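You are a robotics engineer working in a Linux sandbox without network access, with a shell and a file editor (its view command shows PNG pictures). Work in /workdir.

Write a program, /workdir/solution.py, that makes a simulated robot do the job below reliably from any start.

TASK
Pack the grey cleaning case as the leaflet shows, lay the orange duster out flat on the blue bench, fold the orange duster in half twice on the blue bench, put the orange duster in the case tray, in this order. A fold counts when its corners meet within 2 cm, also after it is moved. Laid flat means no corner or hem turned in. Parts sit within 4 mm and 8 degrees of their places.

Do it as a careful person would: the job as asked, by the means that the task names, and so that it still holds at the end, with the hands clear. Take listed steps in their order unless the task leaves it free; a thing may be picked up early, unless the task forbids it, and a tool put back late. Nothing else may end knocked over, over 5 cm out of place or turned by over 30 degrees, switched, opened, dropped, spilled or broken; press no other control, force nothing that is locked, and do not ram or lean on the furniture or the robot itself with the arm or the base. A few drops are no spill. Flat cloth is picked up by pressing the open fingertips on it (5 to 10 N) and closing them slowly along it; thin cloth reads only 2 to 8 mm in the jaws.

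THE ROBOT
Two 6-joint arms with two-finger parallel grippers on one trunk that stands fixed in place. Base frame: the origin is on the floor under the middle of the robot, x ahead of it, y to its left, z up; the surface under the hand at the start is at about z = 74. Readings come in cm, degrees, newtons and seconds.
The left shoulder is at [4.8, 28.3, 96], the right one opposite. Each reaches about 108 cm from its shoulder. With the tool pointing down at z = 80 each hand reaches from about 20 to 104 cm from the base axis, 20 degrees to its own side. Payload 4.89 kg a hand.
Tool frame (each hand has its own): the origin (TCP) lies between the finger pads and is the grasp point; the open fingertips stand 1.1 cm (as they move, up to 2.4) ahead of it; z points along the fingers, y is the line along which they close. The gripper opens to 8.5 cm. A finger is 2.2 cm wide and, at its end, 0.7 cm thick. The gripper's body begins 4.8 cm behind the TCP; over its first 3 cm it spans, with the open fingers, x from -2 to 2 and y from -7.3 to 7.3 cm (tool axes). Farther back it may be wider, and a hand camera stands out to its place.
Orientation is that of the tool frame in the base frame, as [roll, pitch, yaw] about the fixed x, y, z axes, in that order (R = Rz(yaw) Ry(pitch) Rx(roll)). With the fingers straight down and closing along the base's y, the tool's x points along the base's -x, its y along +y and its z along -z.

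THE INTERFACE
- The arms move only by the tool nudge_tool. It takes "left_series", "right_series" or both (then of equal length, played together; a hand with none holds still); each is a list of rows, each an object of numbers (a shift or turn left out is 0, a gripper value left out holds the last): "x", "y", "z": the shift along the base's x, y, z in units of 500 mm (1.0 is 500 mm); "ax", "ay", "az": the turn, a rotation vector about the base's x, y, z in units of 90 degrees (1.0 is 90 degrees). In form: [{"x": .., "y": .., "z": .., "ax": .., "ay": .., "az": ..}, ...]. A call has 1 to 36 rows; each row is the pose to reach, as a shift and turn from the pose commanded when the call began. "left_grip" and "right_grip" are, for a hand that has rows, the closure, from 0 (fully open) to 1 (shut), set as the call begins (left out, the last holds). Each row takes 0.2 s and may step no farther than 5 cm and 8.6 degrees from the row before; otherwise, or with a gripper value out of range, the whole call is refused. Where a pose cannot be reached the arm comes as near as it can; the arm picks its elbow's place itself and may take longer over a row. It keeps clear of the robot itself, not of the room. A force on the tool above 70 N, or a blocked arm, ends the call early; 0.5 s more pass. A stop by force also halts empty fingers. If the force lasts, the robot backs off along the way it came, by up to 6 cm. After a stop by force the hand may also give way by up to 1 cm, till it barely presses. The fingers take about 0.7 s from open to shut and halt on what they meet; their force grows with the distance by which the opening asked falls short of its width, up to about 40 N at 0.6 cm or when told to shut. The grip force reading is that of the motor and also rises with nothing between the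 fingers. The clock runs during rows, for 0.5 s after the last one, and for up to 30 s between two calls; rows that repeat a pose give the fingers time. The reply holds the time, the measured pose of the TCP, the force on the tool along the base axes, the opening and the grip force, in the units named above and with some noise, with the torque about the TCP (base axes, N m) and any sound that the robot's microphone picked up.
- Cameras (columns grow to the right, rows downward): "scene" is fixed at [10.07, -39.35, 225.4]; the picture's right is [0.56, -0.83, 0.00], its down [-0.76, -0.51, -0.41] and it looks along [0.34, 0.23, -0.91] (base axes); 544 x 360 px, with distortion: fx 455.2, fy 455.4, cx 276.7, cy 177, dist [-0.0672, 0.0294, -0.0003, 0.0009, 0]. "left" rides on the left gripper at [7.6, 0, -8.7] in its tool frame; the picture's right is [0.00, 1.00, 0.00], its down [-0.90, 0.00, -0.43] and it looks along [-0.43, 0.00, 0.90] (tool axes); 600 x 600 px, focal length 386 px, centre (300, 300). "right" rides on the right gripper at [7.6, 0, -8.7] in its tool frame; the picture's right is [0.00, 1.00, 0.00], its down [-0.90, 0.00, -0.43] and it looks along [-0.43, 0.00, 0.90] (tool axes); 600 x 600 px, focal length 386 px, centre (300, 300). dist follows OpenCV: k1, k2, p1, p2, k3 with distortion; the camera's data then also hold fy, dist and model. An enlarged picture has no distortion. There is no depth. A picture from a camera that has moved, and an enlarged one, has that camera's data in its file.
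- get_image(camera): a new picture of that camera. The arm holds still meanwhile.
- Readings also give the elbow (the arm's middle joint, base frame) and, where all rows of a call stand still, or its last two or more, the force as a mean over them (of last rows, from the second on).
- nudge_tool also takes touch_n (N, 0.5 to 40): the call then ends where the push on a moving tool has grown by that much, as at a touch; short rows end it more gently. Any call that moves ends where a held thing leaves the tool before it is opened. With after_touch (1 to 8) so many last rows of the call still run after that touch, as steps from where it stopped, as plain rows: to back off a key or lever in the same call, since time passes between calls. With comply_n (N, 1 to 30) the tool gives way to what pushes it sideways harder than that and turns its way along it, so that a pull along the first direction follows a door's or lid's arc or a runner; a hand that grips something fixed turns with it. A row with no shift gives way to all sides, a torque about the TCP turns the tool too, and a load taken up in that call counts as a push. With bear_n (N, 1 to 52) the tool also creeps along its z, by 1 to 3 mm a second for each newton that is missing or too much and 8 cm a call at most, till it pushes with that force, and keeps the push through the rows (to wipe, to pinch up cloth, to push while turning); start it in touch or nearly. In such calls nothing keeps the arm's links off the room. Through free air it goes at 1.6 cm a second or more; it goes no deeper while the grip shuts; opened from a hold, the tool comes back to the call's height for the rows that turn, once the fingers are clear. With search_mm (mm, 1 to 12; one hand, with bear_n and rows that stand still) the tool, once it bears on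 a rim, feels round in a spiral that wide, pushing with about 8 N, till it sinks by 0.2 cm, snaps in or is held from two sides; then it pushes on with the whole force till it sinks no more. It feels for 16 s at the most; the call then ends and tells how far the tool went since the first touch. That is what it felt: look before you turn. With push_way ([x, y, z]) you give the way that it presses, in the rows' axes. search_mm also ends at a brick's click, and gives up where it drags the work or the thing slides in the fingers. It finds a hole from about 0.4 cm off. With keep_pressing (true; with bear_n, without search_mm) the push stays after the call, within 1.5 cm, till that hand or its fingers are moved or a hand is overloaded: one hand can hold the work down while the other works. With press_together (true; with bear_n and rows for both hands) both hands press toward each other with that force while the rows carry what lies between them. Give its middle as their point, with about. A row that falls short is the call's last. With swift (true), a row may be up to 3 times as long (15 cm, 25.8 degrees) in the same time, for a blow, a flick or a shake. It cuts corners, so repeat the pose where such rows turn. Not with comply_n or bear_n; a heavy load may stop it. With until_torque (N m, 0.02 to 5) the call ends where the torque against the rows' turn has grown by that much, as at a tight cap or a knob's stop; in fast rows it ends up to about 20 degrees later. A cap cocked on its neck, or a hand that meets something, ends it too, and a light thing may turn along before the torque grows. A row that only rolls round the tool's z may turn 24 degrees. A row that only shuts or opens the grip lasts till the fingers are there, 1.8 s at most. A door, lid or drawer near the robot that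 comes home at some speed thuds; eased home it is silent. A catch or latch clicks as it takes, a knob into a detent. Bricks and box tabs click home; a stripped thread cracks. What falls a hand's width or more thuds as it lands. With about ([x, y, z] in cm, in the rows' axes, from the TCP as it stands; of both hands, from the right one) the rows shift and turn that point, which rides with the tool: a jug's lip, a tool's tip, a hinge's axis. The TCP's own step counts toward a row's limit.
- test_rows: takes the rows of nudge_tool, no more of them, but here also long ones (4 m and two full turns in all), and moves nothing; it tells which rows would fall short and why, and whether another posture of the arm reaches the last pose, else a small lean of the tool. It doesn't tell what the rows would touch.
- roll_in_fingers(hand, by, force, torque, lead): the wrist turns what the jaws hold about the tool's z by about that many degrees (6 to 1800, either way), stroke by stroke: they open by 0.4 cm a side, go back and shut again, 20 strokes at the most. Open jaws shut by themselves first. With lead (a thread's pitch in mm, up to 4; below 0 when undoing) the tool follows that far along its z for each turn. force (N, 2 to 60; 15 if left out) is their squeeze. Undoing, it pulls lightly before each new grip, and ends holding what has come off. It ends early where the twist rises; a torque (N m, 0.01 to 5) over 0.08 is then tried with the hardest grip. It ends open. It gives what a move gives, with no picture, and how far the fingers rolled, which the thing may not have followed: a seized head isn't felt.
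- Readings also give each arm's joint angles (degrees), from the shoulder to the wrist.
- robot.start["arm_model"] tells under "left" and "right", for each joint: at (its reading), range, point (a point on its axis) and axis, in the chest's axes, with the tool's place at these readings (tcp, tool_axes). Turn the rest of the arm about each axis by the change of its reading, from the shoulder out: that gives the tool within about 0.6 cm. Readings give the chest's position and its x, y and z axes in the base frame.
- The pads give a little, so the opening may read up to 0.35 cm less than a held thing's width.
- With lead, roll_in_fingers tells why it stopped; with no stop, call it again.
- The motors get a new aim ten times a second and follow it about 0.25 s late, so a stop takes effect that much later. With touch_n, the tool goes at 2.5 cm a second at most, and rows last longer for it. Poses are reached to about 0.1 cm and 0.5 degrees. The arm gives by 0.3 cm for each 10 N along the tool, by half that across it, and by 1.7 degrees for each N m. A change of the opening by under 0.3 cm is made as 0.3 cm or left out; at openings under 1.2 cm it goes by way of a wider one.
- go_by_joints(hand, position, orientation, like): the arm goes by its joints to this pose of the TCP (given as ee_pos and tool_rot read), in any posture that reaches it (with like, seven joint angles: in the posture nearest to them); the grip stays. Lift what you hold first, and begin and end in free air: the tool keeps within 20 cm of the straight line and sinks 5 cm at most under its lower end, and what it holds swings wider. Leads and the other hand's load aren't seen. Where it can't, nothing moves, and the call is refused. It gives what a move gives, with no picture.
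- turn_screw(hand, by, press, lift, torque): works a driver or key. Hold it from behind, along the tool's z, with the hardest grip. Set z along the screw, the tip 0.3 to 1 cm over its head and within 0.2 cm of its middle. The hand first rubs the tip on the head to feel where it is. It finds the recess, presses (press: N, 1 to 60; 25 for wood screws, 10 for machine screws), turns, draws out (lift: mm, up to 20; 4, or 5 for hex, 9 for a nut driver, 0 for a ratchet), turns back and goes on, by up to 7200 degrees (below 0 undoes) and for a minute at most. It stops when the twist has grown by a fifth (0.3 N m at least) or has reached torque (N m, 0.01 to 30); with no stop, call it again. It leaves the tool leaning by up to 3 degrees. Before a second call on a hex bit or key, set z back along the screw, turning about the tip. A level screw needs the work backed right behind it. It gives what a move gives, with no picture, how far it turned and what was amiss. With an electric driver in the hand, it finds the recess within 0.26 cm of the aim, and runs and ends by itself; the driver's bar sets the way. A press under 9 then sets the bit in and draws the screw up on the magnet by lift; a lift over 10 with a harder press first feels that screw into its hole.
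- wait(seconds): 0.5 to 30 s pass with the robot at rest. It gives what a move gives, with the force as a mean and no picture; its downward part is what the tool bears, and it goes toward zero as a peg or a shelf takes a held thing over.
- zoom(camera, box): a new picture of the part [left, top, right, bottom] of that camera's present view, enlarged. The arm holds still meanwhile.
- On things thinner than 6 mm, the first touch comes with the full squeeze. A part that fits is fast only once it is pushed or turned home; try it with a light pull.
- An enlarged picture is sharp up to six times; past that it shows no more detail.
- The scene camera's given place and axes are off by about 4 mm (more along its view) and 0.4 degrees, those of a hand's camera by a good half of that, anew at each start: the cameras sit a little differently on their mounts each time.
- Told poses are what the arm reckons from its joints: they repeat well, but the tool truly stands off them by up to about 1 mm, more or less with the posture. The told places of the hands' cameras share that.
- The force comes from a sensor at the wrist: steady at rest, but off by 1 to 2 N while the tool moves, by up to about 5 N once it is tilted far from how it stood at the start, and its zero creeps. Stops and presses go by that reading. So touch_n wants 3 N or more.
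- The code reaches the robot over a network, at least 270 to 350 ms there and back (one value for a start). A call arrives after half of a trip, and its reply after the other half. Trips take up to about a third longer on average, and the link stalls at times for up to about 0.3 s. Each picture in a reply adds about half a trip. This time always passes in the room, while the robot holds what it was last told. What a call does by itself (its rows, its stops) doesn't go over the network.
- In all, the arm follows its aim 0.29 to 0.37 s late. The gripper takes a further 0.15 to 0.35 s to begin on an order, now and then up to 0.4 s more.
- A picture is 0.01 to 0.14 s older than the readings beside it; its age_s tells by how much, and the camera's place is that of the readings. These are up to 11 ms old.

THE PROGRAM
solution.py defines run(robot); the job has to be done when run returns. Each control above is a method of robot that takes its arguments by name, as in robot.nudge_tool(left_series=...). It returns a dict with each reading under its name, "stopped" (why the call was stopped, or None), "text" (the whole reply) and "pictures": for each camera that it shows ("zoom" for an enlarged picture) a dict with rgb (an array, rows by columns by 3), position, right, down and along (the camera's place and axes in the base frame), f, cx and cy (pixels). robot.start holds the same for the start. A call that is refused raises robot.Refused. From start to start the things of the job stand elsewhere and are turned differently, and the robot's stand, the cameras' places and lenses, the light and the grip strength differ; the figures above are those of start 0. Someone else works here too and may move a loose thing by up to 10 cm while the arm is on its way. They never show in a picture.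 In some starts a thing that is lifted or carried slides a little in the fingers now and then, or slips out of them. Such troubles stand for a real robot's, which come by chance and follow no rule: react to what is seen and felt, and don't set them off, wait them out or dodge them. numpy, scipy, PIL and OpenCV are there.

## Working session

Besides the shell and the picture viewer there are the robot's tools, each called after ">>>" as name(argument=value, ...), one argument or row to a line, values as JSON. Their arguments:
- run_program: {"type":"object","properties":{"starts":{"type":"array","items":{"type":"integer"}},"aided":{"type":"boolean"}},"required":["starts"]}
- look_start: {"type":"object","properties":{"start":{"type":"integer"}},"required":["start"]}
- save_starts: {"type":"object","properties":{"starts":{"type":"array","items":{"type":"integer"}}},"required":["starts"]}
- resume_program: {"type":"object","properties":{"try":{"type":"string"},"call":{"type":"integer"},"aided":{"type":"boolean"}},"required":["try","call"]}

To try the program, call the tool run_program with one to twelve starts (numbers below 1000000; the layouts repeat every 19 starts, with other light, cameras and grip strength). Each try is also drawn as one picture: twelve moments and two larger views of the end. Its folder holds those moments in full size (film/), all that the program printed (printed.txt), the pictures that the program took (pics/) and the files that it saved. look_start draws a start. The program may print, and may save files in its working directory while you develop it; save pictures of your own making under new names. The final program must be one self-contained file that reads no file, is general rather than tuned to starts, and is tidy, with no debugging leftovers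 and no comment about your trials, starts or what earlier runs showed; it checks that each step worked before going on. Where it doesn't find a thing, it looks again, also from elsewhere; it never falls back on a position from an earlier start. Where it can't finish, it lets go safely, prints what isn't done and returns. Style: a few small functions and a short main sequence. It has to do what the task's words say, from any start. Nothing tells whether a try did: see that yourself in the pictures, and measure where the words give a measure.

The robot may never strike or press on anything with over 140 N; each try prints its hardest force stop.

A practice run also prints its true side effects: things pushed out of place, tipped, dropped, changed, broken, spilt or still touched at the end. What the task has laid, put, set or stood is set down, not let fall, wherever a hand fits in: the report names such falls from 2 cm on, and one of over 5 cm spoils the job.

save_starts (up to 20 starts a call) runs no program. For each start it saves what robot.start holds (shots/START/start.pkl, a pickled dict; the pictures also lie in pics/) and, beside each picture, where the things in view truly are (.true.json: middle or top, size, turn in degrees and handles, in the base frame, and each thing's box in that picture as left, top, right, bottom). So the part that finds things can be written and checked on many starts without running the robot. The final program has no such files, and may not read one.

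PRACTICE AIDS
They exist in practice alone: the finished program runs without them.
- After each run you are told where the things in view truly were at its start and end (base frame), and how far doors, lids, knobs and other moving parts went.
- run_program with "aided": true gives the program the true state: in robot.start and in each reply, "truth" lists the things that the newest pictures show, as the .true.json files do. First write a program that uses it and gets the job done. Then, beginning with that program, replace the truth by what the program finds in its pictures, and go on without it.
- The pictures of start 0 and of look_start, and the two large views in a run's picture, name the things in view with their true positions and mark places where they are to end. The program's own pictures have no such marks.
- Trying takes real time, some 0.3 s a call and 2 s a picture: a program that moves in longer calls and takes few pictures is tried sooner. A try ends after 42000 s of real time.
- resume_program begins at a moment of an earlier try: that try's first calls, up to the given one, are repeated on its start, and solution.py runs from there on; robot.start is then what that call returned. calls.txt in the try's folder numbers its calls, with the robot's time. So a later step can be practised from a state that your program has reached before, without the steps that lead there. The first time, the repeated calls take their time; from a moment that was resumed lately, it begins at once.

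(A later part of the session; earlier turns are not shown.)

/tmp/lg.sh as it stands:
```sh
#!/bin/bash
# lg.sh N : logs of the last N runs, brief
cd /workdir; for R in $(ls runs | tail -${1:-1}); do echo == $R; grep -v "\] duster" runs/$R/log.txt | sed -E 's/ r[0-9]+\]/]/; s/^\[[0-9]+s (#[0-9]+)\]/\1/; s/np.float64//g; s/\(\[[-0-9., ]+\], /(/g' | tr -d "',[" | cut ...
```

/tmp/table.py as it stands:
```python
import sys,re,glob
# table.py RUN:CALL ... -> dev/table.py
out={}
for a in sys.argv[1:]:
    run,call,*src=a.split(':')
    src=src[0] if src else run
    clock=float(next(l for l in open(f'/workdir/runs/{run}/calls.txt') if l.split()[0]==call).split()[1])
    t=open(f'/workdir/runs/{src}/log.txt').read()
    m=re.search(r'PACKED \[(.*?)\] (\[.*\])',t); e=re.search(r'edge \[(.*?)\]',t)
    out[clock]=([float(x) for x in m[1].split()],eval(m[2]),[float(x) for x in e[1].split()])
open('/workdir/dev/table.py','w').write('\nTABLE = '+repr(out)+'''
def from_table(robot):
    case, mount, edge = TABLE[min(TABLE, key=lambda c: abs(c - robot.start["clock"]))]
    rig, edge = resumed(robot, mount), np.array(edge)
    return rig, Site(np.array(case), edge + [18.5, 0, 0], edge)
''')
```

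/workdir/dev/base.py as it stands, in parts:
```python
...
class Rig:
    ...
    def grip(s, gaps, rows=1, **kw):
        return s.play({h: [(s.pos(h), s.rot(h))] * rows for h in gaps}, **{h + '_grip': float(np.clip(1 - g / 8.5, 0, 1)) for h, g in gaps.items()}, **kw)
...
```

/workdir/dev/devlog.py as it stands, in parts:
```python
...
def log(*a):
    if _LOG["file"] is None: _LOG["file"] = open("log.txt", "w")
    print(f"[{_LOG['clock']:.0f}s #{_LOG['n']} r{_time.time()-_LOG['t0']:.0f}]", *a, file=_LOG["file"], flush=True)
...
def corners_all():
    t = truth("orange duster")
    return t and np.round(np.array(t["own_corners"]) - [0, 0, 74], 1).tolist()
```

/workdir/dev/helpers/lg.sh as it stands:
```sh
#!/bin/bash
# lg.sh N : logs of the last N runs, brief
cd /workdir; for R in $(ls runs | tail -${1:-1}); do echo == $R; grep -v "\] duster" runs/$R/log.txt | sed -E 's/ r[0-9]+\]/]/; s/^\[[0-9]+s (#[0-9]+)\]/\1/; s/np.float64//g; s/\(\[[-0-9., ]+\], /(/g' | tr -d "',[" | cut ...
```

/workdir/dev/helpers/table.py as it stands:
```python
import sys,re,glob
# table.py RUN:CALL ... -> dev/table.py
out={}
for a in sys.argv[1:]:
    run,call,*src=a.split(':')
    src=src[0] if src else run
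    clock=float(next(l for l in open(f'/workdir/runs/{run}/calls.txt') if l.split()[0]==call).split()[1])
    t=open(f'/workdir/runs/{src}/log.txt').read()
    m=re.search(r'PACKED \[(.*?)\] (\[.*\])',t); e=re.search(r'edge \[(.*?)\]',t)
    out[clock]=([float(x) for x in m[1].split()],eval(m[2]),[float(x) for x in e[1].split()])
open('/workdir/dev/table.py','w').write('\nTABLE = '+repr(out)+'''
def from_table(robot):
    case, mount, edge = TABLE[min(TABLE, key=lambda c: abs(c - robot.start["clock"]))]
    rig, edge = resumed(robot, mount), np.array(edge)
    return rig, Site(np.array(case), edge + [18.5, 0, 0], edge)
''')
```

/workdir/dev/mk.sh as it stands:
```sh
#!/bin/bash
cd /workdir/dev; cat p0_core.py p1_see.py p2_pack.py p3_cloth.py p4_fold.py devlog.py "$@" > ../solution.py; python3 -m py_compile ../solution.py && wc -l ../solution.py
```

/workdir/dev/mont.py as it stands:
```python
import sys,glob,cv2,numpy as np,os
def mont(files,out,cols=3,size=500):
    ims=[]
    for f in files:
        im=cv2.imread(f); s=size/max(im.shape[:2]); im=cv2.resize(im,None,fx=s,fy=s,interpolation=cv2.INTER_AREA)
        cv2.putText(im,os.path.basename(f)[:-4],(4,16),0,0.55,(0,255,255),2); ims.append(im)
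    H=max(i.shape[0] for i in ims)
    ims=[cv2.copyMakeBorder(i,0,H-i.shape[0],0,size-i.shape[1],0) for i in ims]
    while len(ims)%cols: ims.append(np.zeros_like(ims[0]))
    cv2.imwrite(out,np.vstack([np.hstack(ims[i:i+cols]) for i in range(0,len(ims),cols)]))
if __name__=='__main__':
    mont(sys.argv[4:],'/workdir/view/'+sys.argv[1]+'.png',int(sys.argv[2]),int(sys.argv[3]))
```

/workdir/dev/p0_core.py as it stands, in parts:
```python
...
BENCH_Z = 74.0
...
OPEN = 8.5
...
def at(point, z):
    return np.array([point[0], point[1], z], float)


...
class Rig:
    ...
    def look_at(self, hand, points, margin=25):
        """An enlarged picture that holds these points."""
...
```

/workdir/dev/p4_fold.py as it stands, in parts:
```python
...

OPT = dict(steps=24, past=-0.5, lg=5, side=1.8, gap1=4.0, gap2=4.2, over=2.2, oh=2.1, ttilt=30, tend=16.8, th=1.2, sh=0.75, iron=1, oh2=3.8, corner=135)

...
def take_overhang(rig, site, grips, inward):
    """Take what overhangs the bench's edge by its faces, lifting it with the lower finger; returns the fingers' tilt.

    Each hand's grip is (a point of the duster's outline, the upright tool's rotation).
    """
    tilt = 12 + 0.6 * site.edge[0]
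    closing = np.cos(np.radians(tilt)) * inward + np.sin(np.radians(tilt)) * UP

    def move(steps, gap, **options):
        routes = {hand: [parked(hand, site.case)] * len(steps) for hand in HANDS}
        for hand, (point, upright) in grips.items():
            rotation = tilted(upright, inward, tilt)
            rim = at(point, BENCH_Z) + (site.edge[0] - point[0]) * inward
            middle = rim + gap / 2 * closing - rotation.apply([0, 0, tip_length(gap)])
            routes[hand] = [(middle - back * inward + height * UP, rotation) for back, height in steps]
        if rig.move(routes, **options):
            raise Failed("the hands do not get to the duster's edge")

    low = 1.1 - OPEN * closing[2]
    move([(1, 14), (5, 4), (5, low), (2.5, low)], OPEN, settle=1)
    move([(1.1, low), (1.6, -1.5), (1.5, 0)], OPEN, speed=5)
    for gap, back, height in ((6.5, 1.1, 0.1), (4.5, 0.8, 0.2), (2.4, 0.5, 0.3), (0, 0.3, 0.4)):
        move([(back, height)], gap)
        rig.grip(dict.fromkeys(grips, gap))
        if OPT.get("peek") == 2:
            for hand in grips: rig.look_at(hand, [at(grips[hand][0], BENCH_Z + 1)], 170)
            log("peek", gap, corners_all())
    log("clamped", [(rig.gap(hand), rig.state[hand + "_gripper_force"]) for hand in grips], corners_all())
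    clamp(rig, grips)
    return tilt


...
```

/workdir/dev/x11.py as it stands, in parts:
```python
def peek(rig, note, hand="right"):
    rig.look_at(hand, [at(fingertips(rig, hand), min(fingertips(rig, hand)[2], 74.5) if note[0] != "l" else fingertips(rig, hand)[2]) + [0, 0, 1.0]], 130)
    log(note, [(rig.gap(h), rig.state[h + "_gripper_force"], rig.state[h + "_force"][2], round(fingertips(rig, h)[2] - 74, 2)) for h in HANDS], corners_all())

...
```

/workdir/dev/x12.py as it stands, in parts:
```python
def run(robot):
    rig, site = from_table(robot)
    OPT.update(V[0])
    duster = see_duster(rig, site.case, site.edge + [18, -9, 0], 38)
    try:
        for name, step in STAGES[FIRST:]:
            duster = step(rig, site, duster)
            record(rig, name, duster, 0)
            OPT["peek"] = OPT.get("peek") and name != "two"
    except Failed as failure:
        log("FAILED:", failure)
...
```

View /workdir/view/a.png

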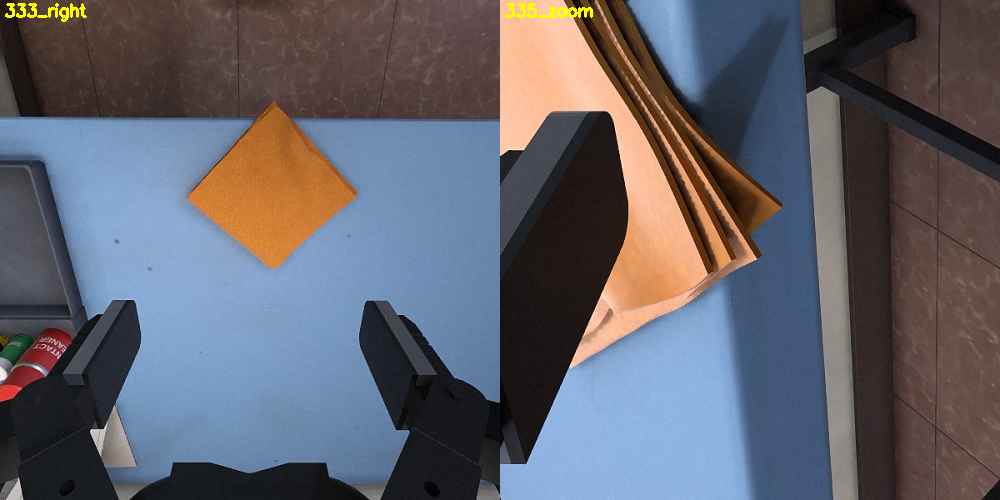

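```bash
cd /workdir/dev; python3 - <<'E'
s=open('p4_fold.py').read()
a=s.index('    move([(1.1, low)'); b=s.index('    log("clamped"')
s=s[:a]+'''    def peek(name):
        if OPT.get("peek") == 2:
            for hand in grips: rig.look_at(hand, [at(grips[hand][0], BENCH_Z + 1)], 130)
            log("peek", name, corners_all())

    move([(0.9, low), (0.9, -1.8), (1.3, -0.3), (1.2, 0.4)], OPEN, speed=5)
    peek("lift")
    for gap, back in ((6.5, 1.0), (4.5, 0.8), (2.4, 0.5)):
        move([(back, 0.8)], gap)
        rig.grip(dict.fromkeys(grips, gap))
    peek("narrow")
    move([(-OPT["adv"], 0.8)], gap, speed=3)
    peek("advanced")
    rig.grip(dict.fromkeys(grips, 0))
    peek("shut")
'''+s[b:]
s=s.replace('oh2=3.8, corner=135','oh2=2.1, corner=45, adv=0.7')
open('p4_fold.py','w').write(s)
s=open('x12.py').read()
s=s.replace('            OPT["peek"] = OPT.get("peek") and name != "two"\n','')
open('x12.py','w').write(s)
E
echo 'V = [dict(peek=2)]' > v.py; ./mk.sh cyc.py table.py x12.py v.py
```

```text
1644 ../solution.py
```

>>> resume_program(
  try="060_start34",
  call=275,
  aided=true,
)

```text
start 34: the program ran to its end; ended at 719 s after 34 calls; force stops 0; side effects: none; picture: runs/069_start34/film.png
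truly, at the start (base frame, cm): contact cleaner can middle [67.4, -4.0, 80.2], turned 37.0 degrees; swab tube middle [68.7, 8.8, 78.4], turned 114.0 degrees; polish jar middle [58.1, 38.5, 76.7], turned 47.0 degrees; dusting brush middle [56.8, 18.7, 74.8], turned -98.0 degrees; spirit bottle middle [69.2, 31.4, 78.1], turned -158.0 degrees; dial oil vial middle [67.0, 13.5, 77.9], turned -61.0 degrees; orange duster middle [81.1, 23.1, 75.9], its own corners [[77.1, 23.9, 74.1], [84.1, 16.5, 74.1], [77.0, 20.4, 79.8], [84.5, 35.8, 74.5]], 23% lying open; blue bench top [84.8, -8.5, 74.0], turned -90.0 degrees; case tray top [64.7, -39.0, 74.4], turned -90.0 degrees; grey cleaning case middle [68.3, -39.0, 75.8], turned -90.0 degrees
truly, at the end (base frame, cm): contact cleaner can middle [78.7, -29.3, 80.8], turned 36.0 degrees; swab tube middle [78.7, -34.0, 79.0], turned 113.0 degrees; polish jar middle [78.7, -38.2, 77.4], turned 46.0 degrees; dusting brush middle [78.7, -42.3, 80.7], turned -90.0 degrees; spirit bottle middle [78.7, -45.8, 78.7], turned -158.0 degrees; dial oil vial middle [78.7, -49.5, 78.5], turned -60.0 degrees; orange duster middle [65.4, -40.3, 75.1], its own corners [[57.4, -44.7, 74.6], [57.8, -31.0, 74.5], [56.8, -30.5, 75.7], [57.2, -45.1, 74.5]], 35% lying open; blue bench top [84.8, -8.5, 74.0], turned -90.0 degrees; case tray top [64.7, -39.0, 74.4], turned -90.0 degrees; grey cleaning case middle [68.3, -39.0, 75.8], turned -90.0 degrees
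```

```bash
cd /workdir; /tmp/lg.sh 1 200; R=$(ls runs | tail -1); python3 dev/mont.py a 4 384 $(ls runs/$R/pics/*.png | tail -8)
```

```text
== 069_start34
#12 REC 0 slid 1.5 6 48.0 0.3 0.2] 48.2 0.3 0.5] 48.5 0.5 0.8] 48.3 -0.1 -0.6]]
#15 peek lift 48.1 0.3 1.2] 48.3 0.2 1.3] 48.6 0.5 1.4] 48.3 -0.2 0.9]]
#22 peek narrow 48.8 0.1 -0.2] 49.5 0.4 0.5] 48.7 0.4 1.8] 48.4 -0.1 -0.7]]
#24 peek advanced 49.2 0.2 0.1] 50.6 0.3 0.9] 49.3 0.3 2.4] 48.6 -0.1 -0.2]]
#26 peek shut 48.9 0.2 0.2] 51.4 0.3 1.7] 50.0 0.3 3.3] 48.6 -0.1 -0.4]]
#26 clamped (0.28 30.7)] 48.9 0.2 0.2] 51.4 0.3 1.7] 50.0 0.3 3.3] 48.6 -0.1 -0.4]]
#28 hang 0.28 57.9 -45.3 0.6] 73.6 -46.3 19.6] 73.5 -46.5 21.7] 57.7 -45.7 0.5]]
#34 REC 0 tray 1.6 2 57.4 -44.7 0.6] 57.8 -31.0 0.5] 56.8 -30.5 1.7] 57.2 -45.1 0.5]]
```

View /workdir/view/a.png

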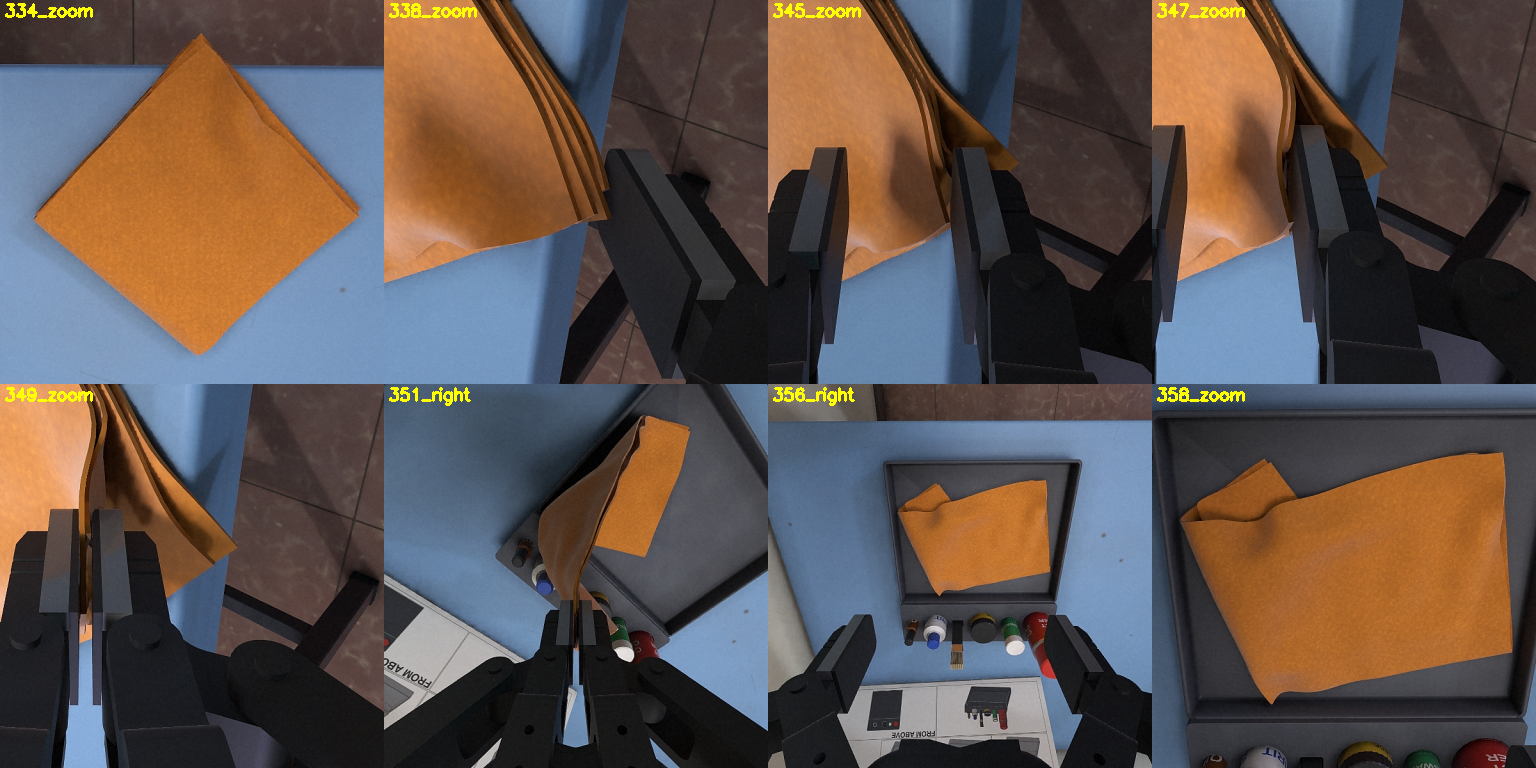

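```bash
cd /workdir/dev; python3 - <<'E'
s=open('p4_fold.py').read()
a=s.index('    move([(0.9, low)'); b=s.index('    log("clamped"')
s=s[:a]+'''    move([(0.6, low), (0.6, -2.2), (0.85, -0.6), (0.6, 0.3), (-0.1, 0.8), (-OPT["adv"], 0.9)], OPEN, speed=4)
    peek("lift")
    for gap in np.linspace(OPEN, 0, 8)[1:]:
        move([(-OPT["adv"], 0.9)], gap, gaps=dict.fromkeys(grips, gap))
        if 2 < gap < 3: peek("narrow")
    peek("shut")
'''+s[b:]
s=s.replace('move([(1, 14), (5, 4), (5, low), (2.5, low)], OPEN, settle=1)','move([(1, 14), (4, 4), (3.6, 0), (2, low)], OPEN, settle=1)')
s=s.replace('tilt = 12 + 0.6 * site.edge[0]','tilt = OPT.get("tilt") or 15 + 0.55 * site.edge[0]')
open('p4_fold.py','w').write(s)
E
echo 'V = [dict(peek=2, tilt=31.5)]' > v.py; ./mk.sh cyc.py table.py x12.py v.py
```

```text
1640 ../solution.py
```

>>> resume_program(
  try="060_start34",
  call=275,
  aided=true,
)

```text
start 34: the program ran to its end; ended at 723 s after 34 calls; force stops 0; side effects: none; picture: runs/070_start34/film.png
truly, at the start (base frame, cm): contact cleaner can middle [67.4, -4.0, 80.2], turned 37.0 degrees; swab tube middle [68.7, 8.8, 78.4], turned 114.0 degrees; polish jar middle [58.1, 38.5, 76.7], turned 47.0 degrees; dusting brush middle [56.8, 18.7, 74.8], turned -98.0 degrees; spirit bottle middle [69.2, 31.4, 78.1], turned -158.0 degrees; dial oil vial middle [67.0, 13.5, 77.9], turned -61.0 degrees; orange duster middle [81.1, 23.1, 75.9], its own corners [[77.1, 23.9, 74.1], [84.1, 16.5, 74.1], [77.0, 20.4, 79.8], [84.5, 35.8, 74.5]], 23% lying open; blue bench top [84.8, -8.5, 74.0], turned -90.0 degrees; case tray top [64.7, -39.0, 74.4], turned -90.0 degrees; grey cleaning case middle [68.3, -39.0, 75.8], turned -90.0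 degrees
truly, at the end (base frame, cm): contact cleaner can middle [78.7, -29.3, 80.8], turned 36.0 degrees; swab tube middle [78.7, -34.0, 79.0], turned 113.0 degrees; polish jar middle [78.7, -38.2, 77.4], turned 46.0 degrees; dusting brush middle [78.7, -42.3, 80.7], turned -90.0 degrees; spirit bottle middle [78.7, -45.8, 78.7], turned -158.0 degrees; dial oil vial middle [78.7, -49.5, 78.5], turned -60.0 degrees; orange duster middle [63.9, -36.5, 74.8], its own corners [[56.9, -29.6, 74.7], [56.9, -29.8, 74.8], [57.0, -29.9, 75.4], [57.1, -30.3, 74.5]], 26% lying open; blue bench top [84.8, -8.5, 74.0], turned -90.0 degrees; case tray top [64.7, -39.0, 74.4], turned -90.0 degrees; grey cleaning case middle [68.3, -39.0, 75.8], turned -90.0 degrees
```

```bash
cd /workdir; /tmp/lg.sh 1 200; R=$(ls runs | tail -1); python3 dev/mont.py a 3 384 $(ls runs/$R/pics/*.png | tail -6)
```

```text
== 070_start34
#12 REC 0 slid 1.7 6 47.9 0.4 0.2] 48.2 0.4 0.5] 48.5 0.7 0.9] 48.3 0.0 -0.6]]
#15 peek lift 50.1 0.4 3.5] 50.2 0.4 3.6] 50.3 0.4 3.8] 50.3 0.0 2.4]]
#21 peek narrow 49.7 0.6 3.4] 49.8 0.5 3.6] 49.9 0.5 3.7] 50.3 0.1 2.3]]
#24 peek shut 49.1 0.5 3.1] 49.2 0.5 3.2] 49.3 0.5 3.3] 49.7 0.1 2.0]]
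#24 clamped (0.47 5.8)] 49.1 0.5 3.1] 49.2 0.5 3.2] 49.3 0.5 3.3] 49.7 0.1 2.0]]
#28 hang 0.4 73.5 -46.3 21.9] 73.5 -46.5 22.0] 73.6 -46.5 22.0] 73.3 -46.5 20.8]]
#34 REC 0 tray 1.0 6 56.9 -29.6 0.7] 56.9 -29.8 0.8] 57.0 -29.9 1.4] 57.1 -30.3 0.5]]
```

View /workdir/view/a.png

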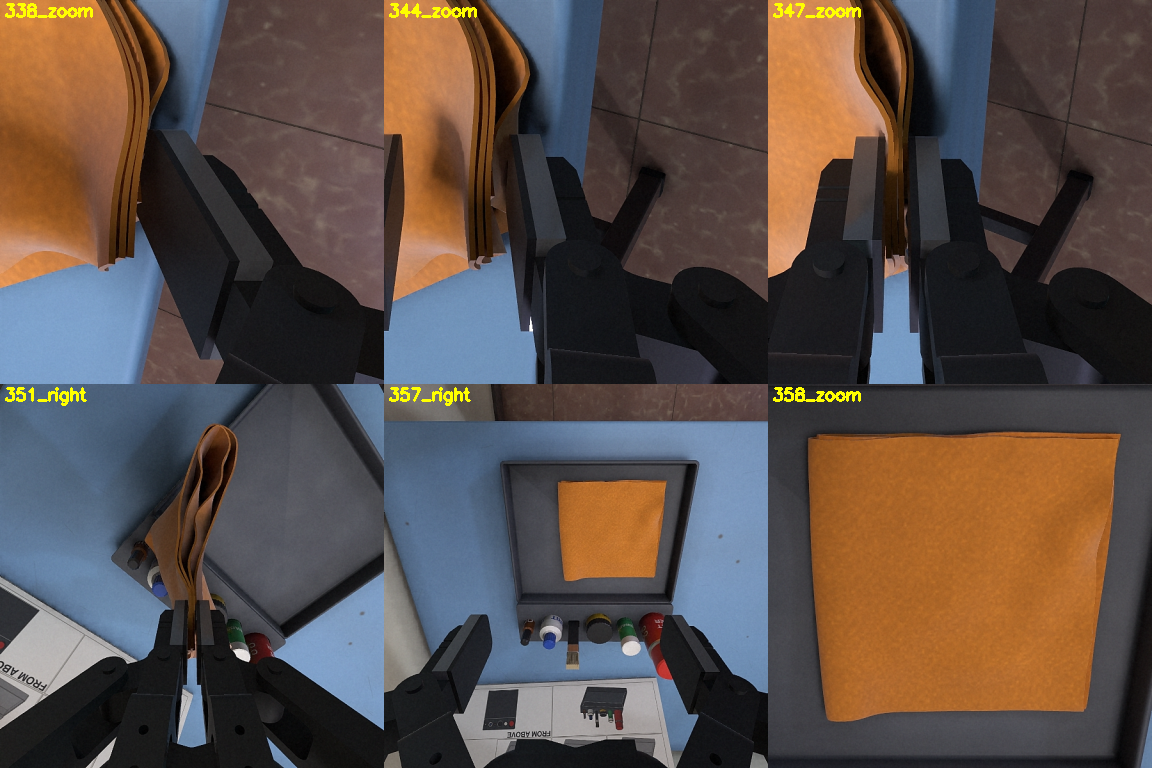

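```bash
cd /workdir/dev; sed -n 60,420p p1_see.py; sed -n 62,78p ../runs/052_start30/log.txt | cut -c1-200
```

```text
    worth = np.zeros(GREY + 1)
    worth[[BENCH, GREY]] = -0.4, 0.2 if DARK in colours else -0.6
    worth[list(colours)] = 1
    return worth


def likeness(view, part, place):
    """How well the picture shows the part there (up to 1), and how much of it is in view."""
    bodies = solids(part, place)
    outline = view.pixels(np.concatenate(bodies))
    halo = max(int(0.35 * view.focal / norm(view.position - place.foot)), 5)
    low = np.maximum(outline.min(axis=0) - halo - 1, 0).astype(int)
    high = np.minimum(outline.max(axis=0) + halo + 2, view.colours.shape[::-1]).astype(int)
    if (high - low < 3).any():
        return 0.0, 0.0
    seen = view.colours[low[1]:high[1], low[0]:high[0]]
    drawn = np.zeros_like(seen)
    level = (view.position - place.foot) @ place.axis
    for index in np.argsort([-abs(level - (section[0] + section[1]) / 2) for section in part.sections]):
        view.fill(drawn, bodies[index], index + 2, low)
    fringe, around = (cv2.dilate(drawn, np.ones((2 * size + 1,) * 2, np.uint8)) > 0 for size in (1, halo))
    drawn[around & ~fringe] = 1
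    counts = np.bincount((drawn * 11 + seen).ravel(), minlength=55).reshape(5, 11)[1:len(bodies) + 2]
    counts[:, UNSEEN] = 0
    areas = counts.sum(axis=1) + 1e-6
    right = np.array([row @ colour_worth(section[3]) for row, section in zip(counts[1:], part.sections)])
    weights = areas[1:] ** 0.5
    alone = counts[0, [BENCH, GREY]].sum() / areas[0]
    score = (right / areas[1:]) @ weights / weights.sum() * (0.15 + 0.85 * alone)
    return score, min(areas[1:].sum() / cv2.contourArea(cv2.convexHull(outline.astype(np.float32))), 1.0)


def joint_likeness(views, part, place):
    scores, shares = np.transpose([likeness(view, part, place) for view in views])
    return scores @ shares / max(shares.sum(), 0.7)


def best_likeness(views, part, place):
    """The joint likeness, allowing each camera to be off by a few millimetres."""
    shifts = [Place(place.foot + [x, y, 0], place.axis) for x, y in product((-0.3, -0.15, 0, 0.15, 0.3), repeat=2)]
    scores, shares = np.transpose([max(likeness(view, part, shifted) for shifted in shifts) for view in views])
    return scores @ shares / max(shares.sum(), 0.7)


def fit_part(views, part, place, halvings, free=False):
    """Move a guessed place over the bench, or `free` in space, till it fits best; returns score and place."""
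    centre = middle(part, place)

    def placed(values):
        axis = Rotation.from_rotvec(values[3:], degrees=True).apply(place.axis)
        return Place(centre + values[:3] - axis * length(part) / 2, axis)

    steps = [0.6, 0.6, 0.6 * free, 8 * free, 8 * free, 0 if stands(place) else 6]
    best, values = climb(lambda trial: joint_likeness(views, part, placed(trial)), np.zeros(6), steps, halvings)
    return best, placed(values)


def guesses(view, part, floor):
    """For each patch of the part's telling colour, a list of standing places and one of lying places."""
    colour, level = part.mark
    blur = 0.3 * radius(part) * view.focal / (view.position[2] - floor)
    patch = cv2.GaussianBlur((view.colours == colour).astype(np.float32), (0, 0), blur) > 0.25
    for pixel in cv2.connectedComponentsWithStats(patch.astype(np.uint8))[3][1:]:
        yield [Place(at(view.on_level(pixel, floor + level + more), floor), UP) for more in (-1.5, 0, 1.5)]
        yield [Place(view.on_level(pixel, floor + radius(part)) - axis * level, axis) for axis in ring(36)]


def find_part(views, part, allowed, free=False):
    """The part's best fit (score, place) in these pictures; `allowed` tells where its middle may be."""
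    fits = []
    for view, floor in product(views, (BENCH_Z, CASE_TOP)[:1 + free]):
        groups = [[place for place in group if allowed(middle(part, place))] for group in guesses(view, part, floor)]
        for group in list(filter(None, groups))[:24]:
            fits.append(fit_part(views, part, max(group, key=lambda place: likeness(view, part, place)[0]), 1))
    places = [fit_part(views, part, place, 3, free)[1]
              for _, rough in sorted(fits, key=lambda fit: -fit[0])[:3] for place in either_way(part, rough)]
    score, place = max(((best_likeness(views, part, place), place) for place in places),
                       key=lambda fit: fit[0], default=(0, None))
    log(f"find {part.name} {score:.2f}", place and np.round([*middle(part, place), *place.axis], 1))
    return score, place


def blank_out(view, part, place):
    """Hide a known part, so that it is not taken for another."""
    for body in solids(part, place, 0.3):
        view.fill(view.colours, body, UNSEEN)


def in_case(case, points):
    """Base-frame places of points given from the case's middle; case is (x, y, yaw)."""
    return turn("z", case[2]).apply(points) + at(case, 0)


def over_case(case, points, size=CASE_SIZE, centre=0.0):
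    """Whether the points lie over the case, or over another rectangle of it."""
    local = (np.asarray(points)[..., :2] - case[:2]) @ turn("z", case[2]).as_matrix()[:2, :2]
    return (abs(local - [centre, 0]) < size / 2).all(axis=-1)


def seat(case, part):
    """The part's place in its socket."""
    return Place(in_case(case, [SOCKET_ROW, part.socket, SOCKET_FLOOR]), UP)


def shows_seated(view, case, part):
    """Whether the part's telling colour shows above its socket."""
    colour, level = part.mark
    level = max(level, CASE_TOP - SOCKET_FLOOR + 0.6)
    size = next(size for _, high, size, _ in part.sections if high > level)
    flank = seat(case, part).foot + level * UP + 0.9 * size * ring(24)
    share = np.mean(view.sample(view.colours, flank + [[[0, 0, -0.3]], [[0, 0, 0]], [[0, 0, 0.3]]]) == colour)
    log(f"seated {part.name} {share:.2f}")
    return share > 0.08


def socket_rims(parts):
    """Points on the sockets' rims, from the case's middle, and their outward directions."""
    points, outward = [], []
    for part in parts:
        if part is BRUSH:
            normals = np.repeat(ring(4), 3, axis=0)
            offsets = normals * [*part.hole, 0] + np.cross(UP, normals) * np.tile([-0.35, 0, 0.35], 4)[:, None]
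        else:
            normals = ring(40)
            offsets = normals * part.hole[0]
        points.append(offsets + [SOCKET_ROW, part.socket, CASE_TOP])
        outward.append(normals)
    return np.concatenate(points), np.concatenate(outward)


def rim_contrast(view, case, parts, width):
    """How much lighter the case is just outside the sockets' rims than just inside."""
    points, outward = socket_rims(parts)
    outer, inner = (view.sample(view.grey, in_case(case, points + sign * width * outward), 1) for sign in (1, -1))
    usable = (view.sample(view.colours, in_case(case, points + width * outward)) != UNSEEN) & (inner > 0)
    return float(np.mean(np.clip((outer - inner) / (outer + 5), -0.3, 0.3) * usable))


def rim_edges(view, case, parts):
    """Pixels at which the sockets' rims show, with the rim points they belong to."""
    points, outward = socket_rims(parts)
    steps = np.arange(-0.25, 0.251, 0.01)
    lines = in_case(case, (points[:, None] + steps[:, None] * outward[:, None]).reshape(-1, 3))
    lines = lines.reshape(len(points), -1, 3)
    grey = view.sample(view.grey, lines, 1)
    rise = (grey[:, 10:] - grey[:, :-10]) / (grey[:, -8:].mean(axis=1, keepdims=True) + 5)
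    peak = rise.max(axis=1, keepdims=True)
    weights = np.maximum(rise - 0.7 * peak, 0) + 1e-9
    offsets = weights @ steps[5:-5] / weights.sum(axis=1)
    good = (peak[:, 0] > 0.09) & (peak[:, 0] < 0.75) & (abs(offsets) < 0.17)
    good &= (view.sample(view.colours, lines) != UNSEEN).all(axis=1)
    return view.pixels(in_case(case, points + offsets[:, None] * outward))[good], points[good], outward[good]


def rim_errors(view, edges, case):
    pixels, points, outward = edges
    seen = view.on_level(pixels, CASE_TOP)
    return np.sum((seen - in_case(case, points)) * turn("z", case[2]).apply(outward), axis=1)


def fit_case(view, guess, parts, span=1.5):
    """The case's place from the rims of these parts' empty sockets, and the rims' contrast."""
    pivot = np.array([SOCKET_ROW, np.mean([part.socket for part in parts]), 0])
    start = in_case(guess, pivot)[:2]

    def placed(values):
        return np.array([*(values[:2] - turn("z", values[2]).apply(pivot)[:2]), values[2]])

    shifts = np.arange(-span, span + 0.01, 0.25)
    grid = [np.array([*start, guess[2]]) + (x, y, 0) for x, y in product(shifts, shifts)]
    values = max(grid, key=lambda trial: rim_contrast(view, placed(trial), parts, 0.2))
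    turning = 1.5 if len(parts) > 1 else 0
    for width in (0.2, 0.1):
        _, values = climb(lambda trial: rim_contrast(view, placed(trial), parts, width),
                          values, [width, width, turning], 2)
    for _ in range(2):
        edges = rim_edges(view, placed(values), parts)
        if len(edges[0]) < 8:
            return guess, 0.0
        values = least_squares(lambda trial: np.append(rim_errors(view, edges, placed(trial)),
                                                       0.03 * (trial[2] - guess[2])),
                               values, loss="soft_l1", f_scale=0.02).x
    return placed(values), rim_contrast(view, placed(values), parts, 0.1)


def calibrate(views, case):
    """The camera's true mounting and the case's place, from the sockets seen from several poses."""
    edges = [rim_edges(view, fit_case(view, case, PARTS)[0], PARTS) for view in views]

    def errors(values):
        for view in views:
            view.remount(values[:6])
        misses = np.concatenate([rim_errors(view, edge, values[6:]) for view, edge in zip(views, edges)])
        return np.append(0.05 * np.arctan(misses / 0.05), 0.25 * values[:6])

    fit = least_squares(errors, [0] * 6 + [*case])
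    log("calibration", np.round(fit.x, 3), np.std(fit.fun), np.mean(fit.fun), len(fit.fun))
    return fit.x[:6], fit.x[6:]


class Plan:
    """A grid of cells on a level plane, to lay pictures out as seen from above."""

    def __init__(self, low=(20, -85), high=(110, 80), cell=0.5):
        self.low, self.cell = np.array(low, float), cell
        self.cells = np.stack(np.meshgrid(*(np.arange(a, b, cell) for a, b in zip(low, high)), indexing="ij"), axis=-1)

    def points(self, z):
        return np.dstack([self.cells, np.full(self.cells.shape[:2], z)])

    def colours(self, views, z):
        return np.array([view.sample(view.colours, self.points(z)) for view in views])

    def value(self, image, points):
        index = np.clip(np.rint((np.asarray(points)[..., :2] - self.low) / self.cell), 0, np.array(image.shape) - 1)
        return image[tuple(np.moveaxis(index.astype(int), -1, 0))]

    def outline(self, points):
        """The cells inside the convex outline of these points."""
        index = np.rint((np.asarray(points)[:, :2] - self.low) / self.cell).astype(np.int32)
        return cv2.fillConvexPoly(np.zeros(self.cells.shape[:2], np.uint8), cv2.convexHull(index[:, ::-1].copy()), 1) > 0

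    def opened(self, mask, size):
        """The mask without what is narrower than size."""
        return cv2.morphologyEx(mask.astype(np.uint8), cv2.MORPH_OPEN, np.ones((int(size / self.cell) | 1,) * 2)) > 0

    def distance(self, mask):
        """How far each cell is from the mask."""
        return distance_transform_edt(~mask) * self.cell if mask.any() else np.full(mask.shape, 99.0)


def largest(mask):
    """The largest connected patch of the mask."""
    count, labels, stats, _ = cv2.connectedComponentsWithStats(mask.astype(np.uint8))
    return labels == 1 + np.argmax(stats[1:, cv2.CC_STAT_AREA]) if count > 1 else mask


def find_case(view):
    """The case's rough place from a picture that shows all of it, or None."""
    plan = Plan(cell=0.4)
    colours = plan.colours([view], CASE_TOP - 1)[0]
    offsets = Plan((-22, -22), (22.2, 22.2), plan.cell).cells
    fits = []
    for yaw in range(-40, 41, 2):
        inside, around = (over_case(np.array([0, 0, yaw]), offsets, CASE_SIZE + extra) for extra in (0.5, 4))
        seen, dark, seen_around, bare = (
            cv2.filter2D(mask.astype(np.float32), -1, zone / zone.sum()) for mask, zone in (
                (colours != UNSEEN, inside), (np.isin(colours, (DARK, GREY)), inside),
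                (colours != UNSEEN, around & ~inside), (colours == BENCH, around & ~inside)))
        merit = dark / np.maximum(seen, 0.85) * bare / np.maximum(seen_around, 0.7)
        fits.append((merit.max(), *plan.cells.reshape(-1, 2)[np.argmax(merit)], yaw))
    log("find case", np.round(max(fits), 2))
    return np.array(max(fits)[1:]) if max(fits)[0] > 0.55 else None


def mark_case(view, case):
    """Tell the case's plain grey from the darker things on it."""
    plain = (view.colours == DARK) & over_case(case, view.ground(CASE_TOP - 1), CASE_SIZE + 1)
    if plain.any():
        view.colours[plain & (view.grey > 0.68 * np.median(view.grey[plain]))] = GREY


class Survey:
    """The bench top, the loose parts on it and the room around them, from pictures taken high up."""

    def __init__(self, views, case, parts):
        self.plan = plan = Plan()
        self.case = case
        bare = (plan.colours(views, BENCH_Z) == BENCH).any(axis=0)
        top = plan.outline(plan.cells[largest(plan.opened(bare, 2.5)) | over_case(case, plan.cells, CASE_SIZE + 6)])
        self.inside = plan.distance(~top) - plan.distance(top)
        self.walls = over_case(case, plan.cells) & ~over_case(case, plan.cells, TRAY_SIZE - 0.6, TRAY_MIDDLE)
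        self.places = {part: seat(case, part) for part in PARTS if part not in parts}
        for view in views:
            self.tidy(view, None)
        for part in parts:
            score, place = find_part(views, part, lambda point: plan.value(self.inside, point) > -1.5)
            if score > 0.43:
                self.places[part] = place
                for view in views:
                    blank_out(view, part, place)
        covered = ~bare & (plan.colours(views, BENCH_Z) != UNSEEN).any(axis=0)
        self.taken = plan.opened(covered & (self.inside > 1) & ~over_case(case, plan.cells, CASE_SIZE + 4), 1.5)

    def tidy(self, view, wanted):
        """Hide in a picture the room beyond the bench, the duster and the known parts but the wanted one."""
        beyond = self.plan.value(self.inside, view.ground(BENCH_Z)) < 0.8
        view.colours[beyond & np.isin(view.colours, (DARK, BROWN, WHITE, ORANGE))] = UNSEEN
        kernel = np.ones((int(view.focal / (view.position[2] - BENCH_Z)) * 2 + 1,) * 2, np.uint8)
        duster = cv2.dilate(cv2.erode((view.colours == ORANGE).astype(np.uint8), kernel), kernel, iterations=2)
        view.colours[(duster > 0) & np.isin(view.colours, (ORANGE, BROWN))] = BENCH
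        mark_case(view, self.case)
        for part in self.places.keys() - {wanted}:
            blank_out(view, part, self.places[part])
        return view

    def footprint(self, part):
        return self.plan.outline(np.concatenate(solids(part, self.places[part])))

    def room(self, part, low=False):
        """How far each cell is from the things other than this part; `low` counts the case's walls too."""
        taken = self.taken | self.walls & low
        for other in self.places.keys() - {part}:
            taken |= self.footprint(other)
        return self.plan.distance(taken)
[194s #87 r169] grasp left (-78.11042933070703, 2.5)
[200s #89 r173] close look dusting brush 0.84 [ 60.03  21.37  74.05 -77.74] [np.float64(0.43)]
[207s #92 r177] gripped 1.2 19.6
[223s #97 r189] gripped 1.2 19.8
[236s #102 r201] case [ 63.36 -44.02  -0.37] 0.29 [63.3, -44.0, 75.8]
[240s #104 r204] lowered dusting brush [ 0.12 -0.01  3.19] [-0.7, -0.6, 0.7]
[257s #105 r222] searched [ 0.3  -0.44  2.89]
[257s #105 r222] FAILED: the dusting brush did not go into its socket 3.19 1.2
[268s #110 r233] find case [  0.84  63.6  -44.2    0.  ]
[268s #110 r234] find dusting brush 0.21 [ 84.9 -29.6  74.8  -0.6   0.8   0. ]
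[268s #110 r234] find spirit bottle 0.00 None
[268s #110 r234] find dial oil vial 0.52 [56.1 -9.  77.9  0.   0.   1. ]
[274s #113 r240] find dusting brush 0.89 [ 48.7 -31.   74.8  -0.8  -0.6   0. ]
[274s #113 r240] find spirit bottle 0.67 [69.9 38.1 78.1  0.   0.   1. ]
[274s #113 r241] find dial oil vial 0.51 [56.1 -9.  77.9  0.   0.   1. ]
[285s #118 r248] find dusting brush 0.28 [ 40.9 -36.9  74.2   0.7   0.6   0.3]
[285s #118 r248] FAILED: the dusting brush is no longer where it was 8.52 8.52
```

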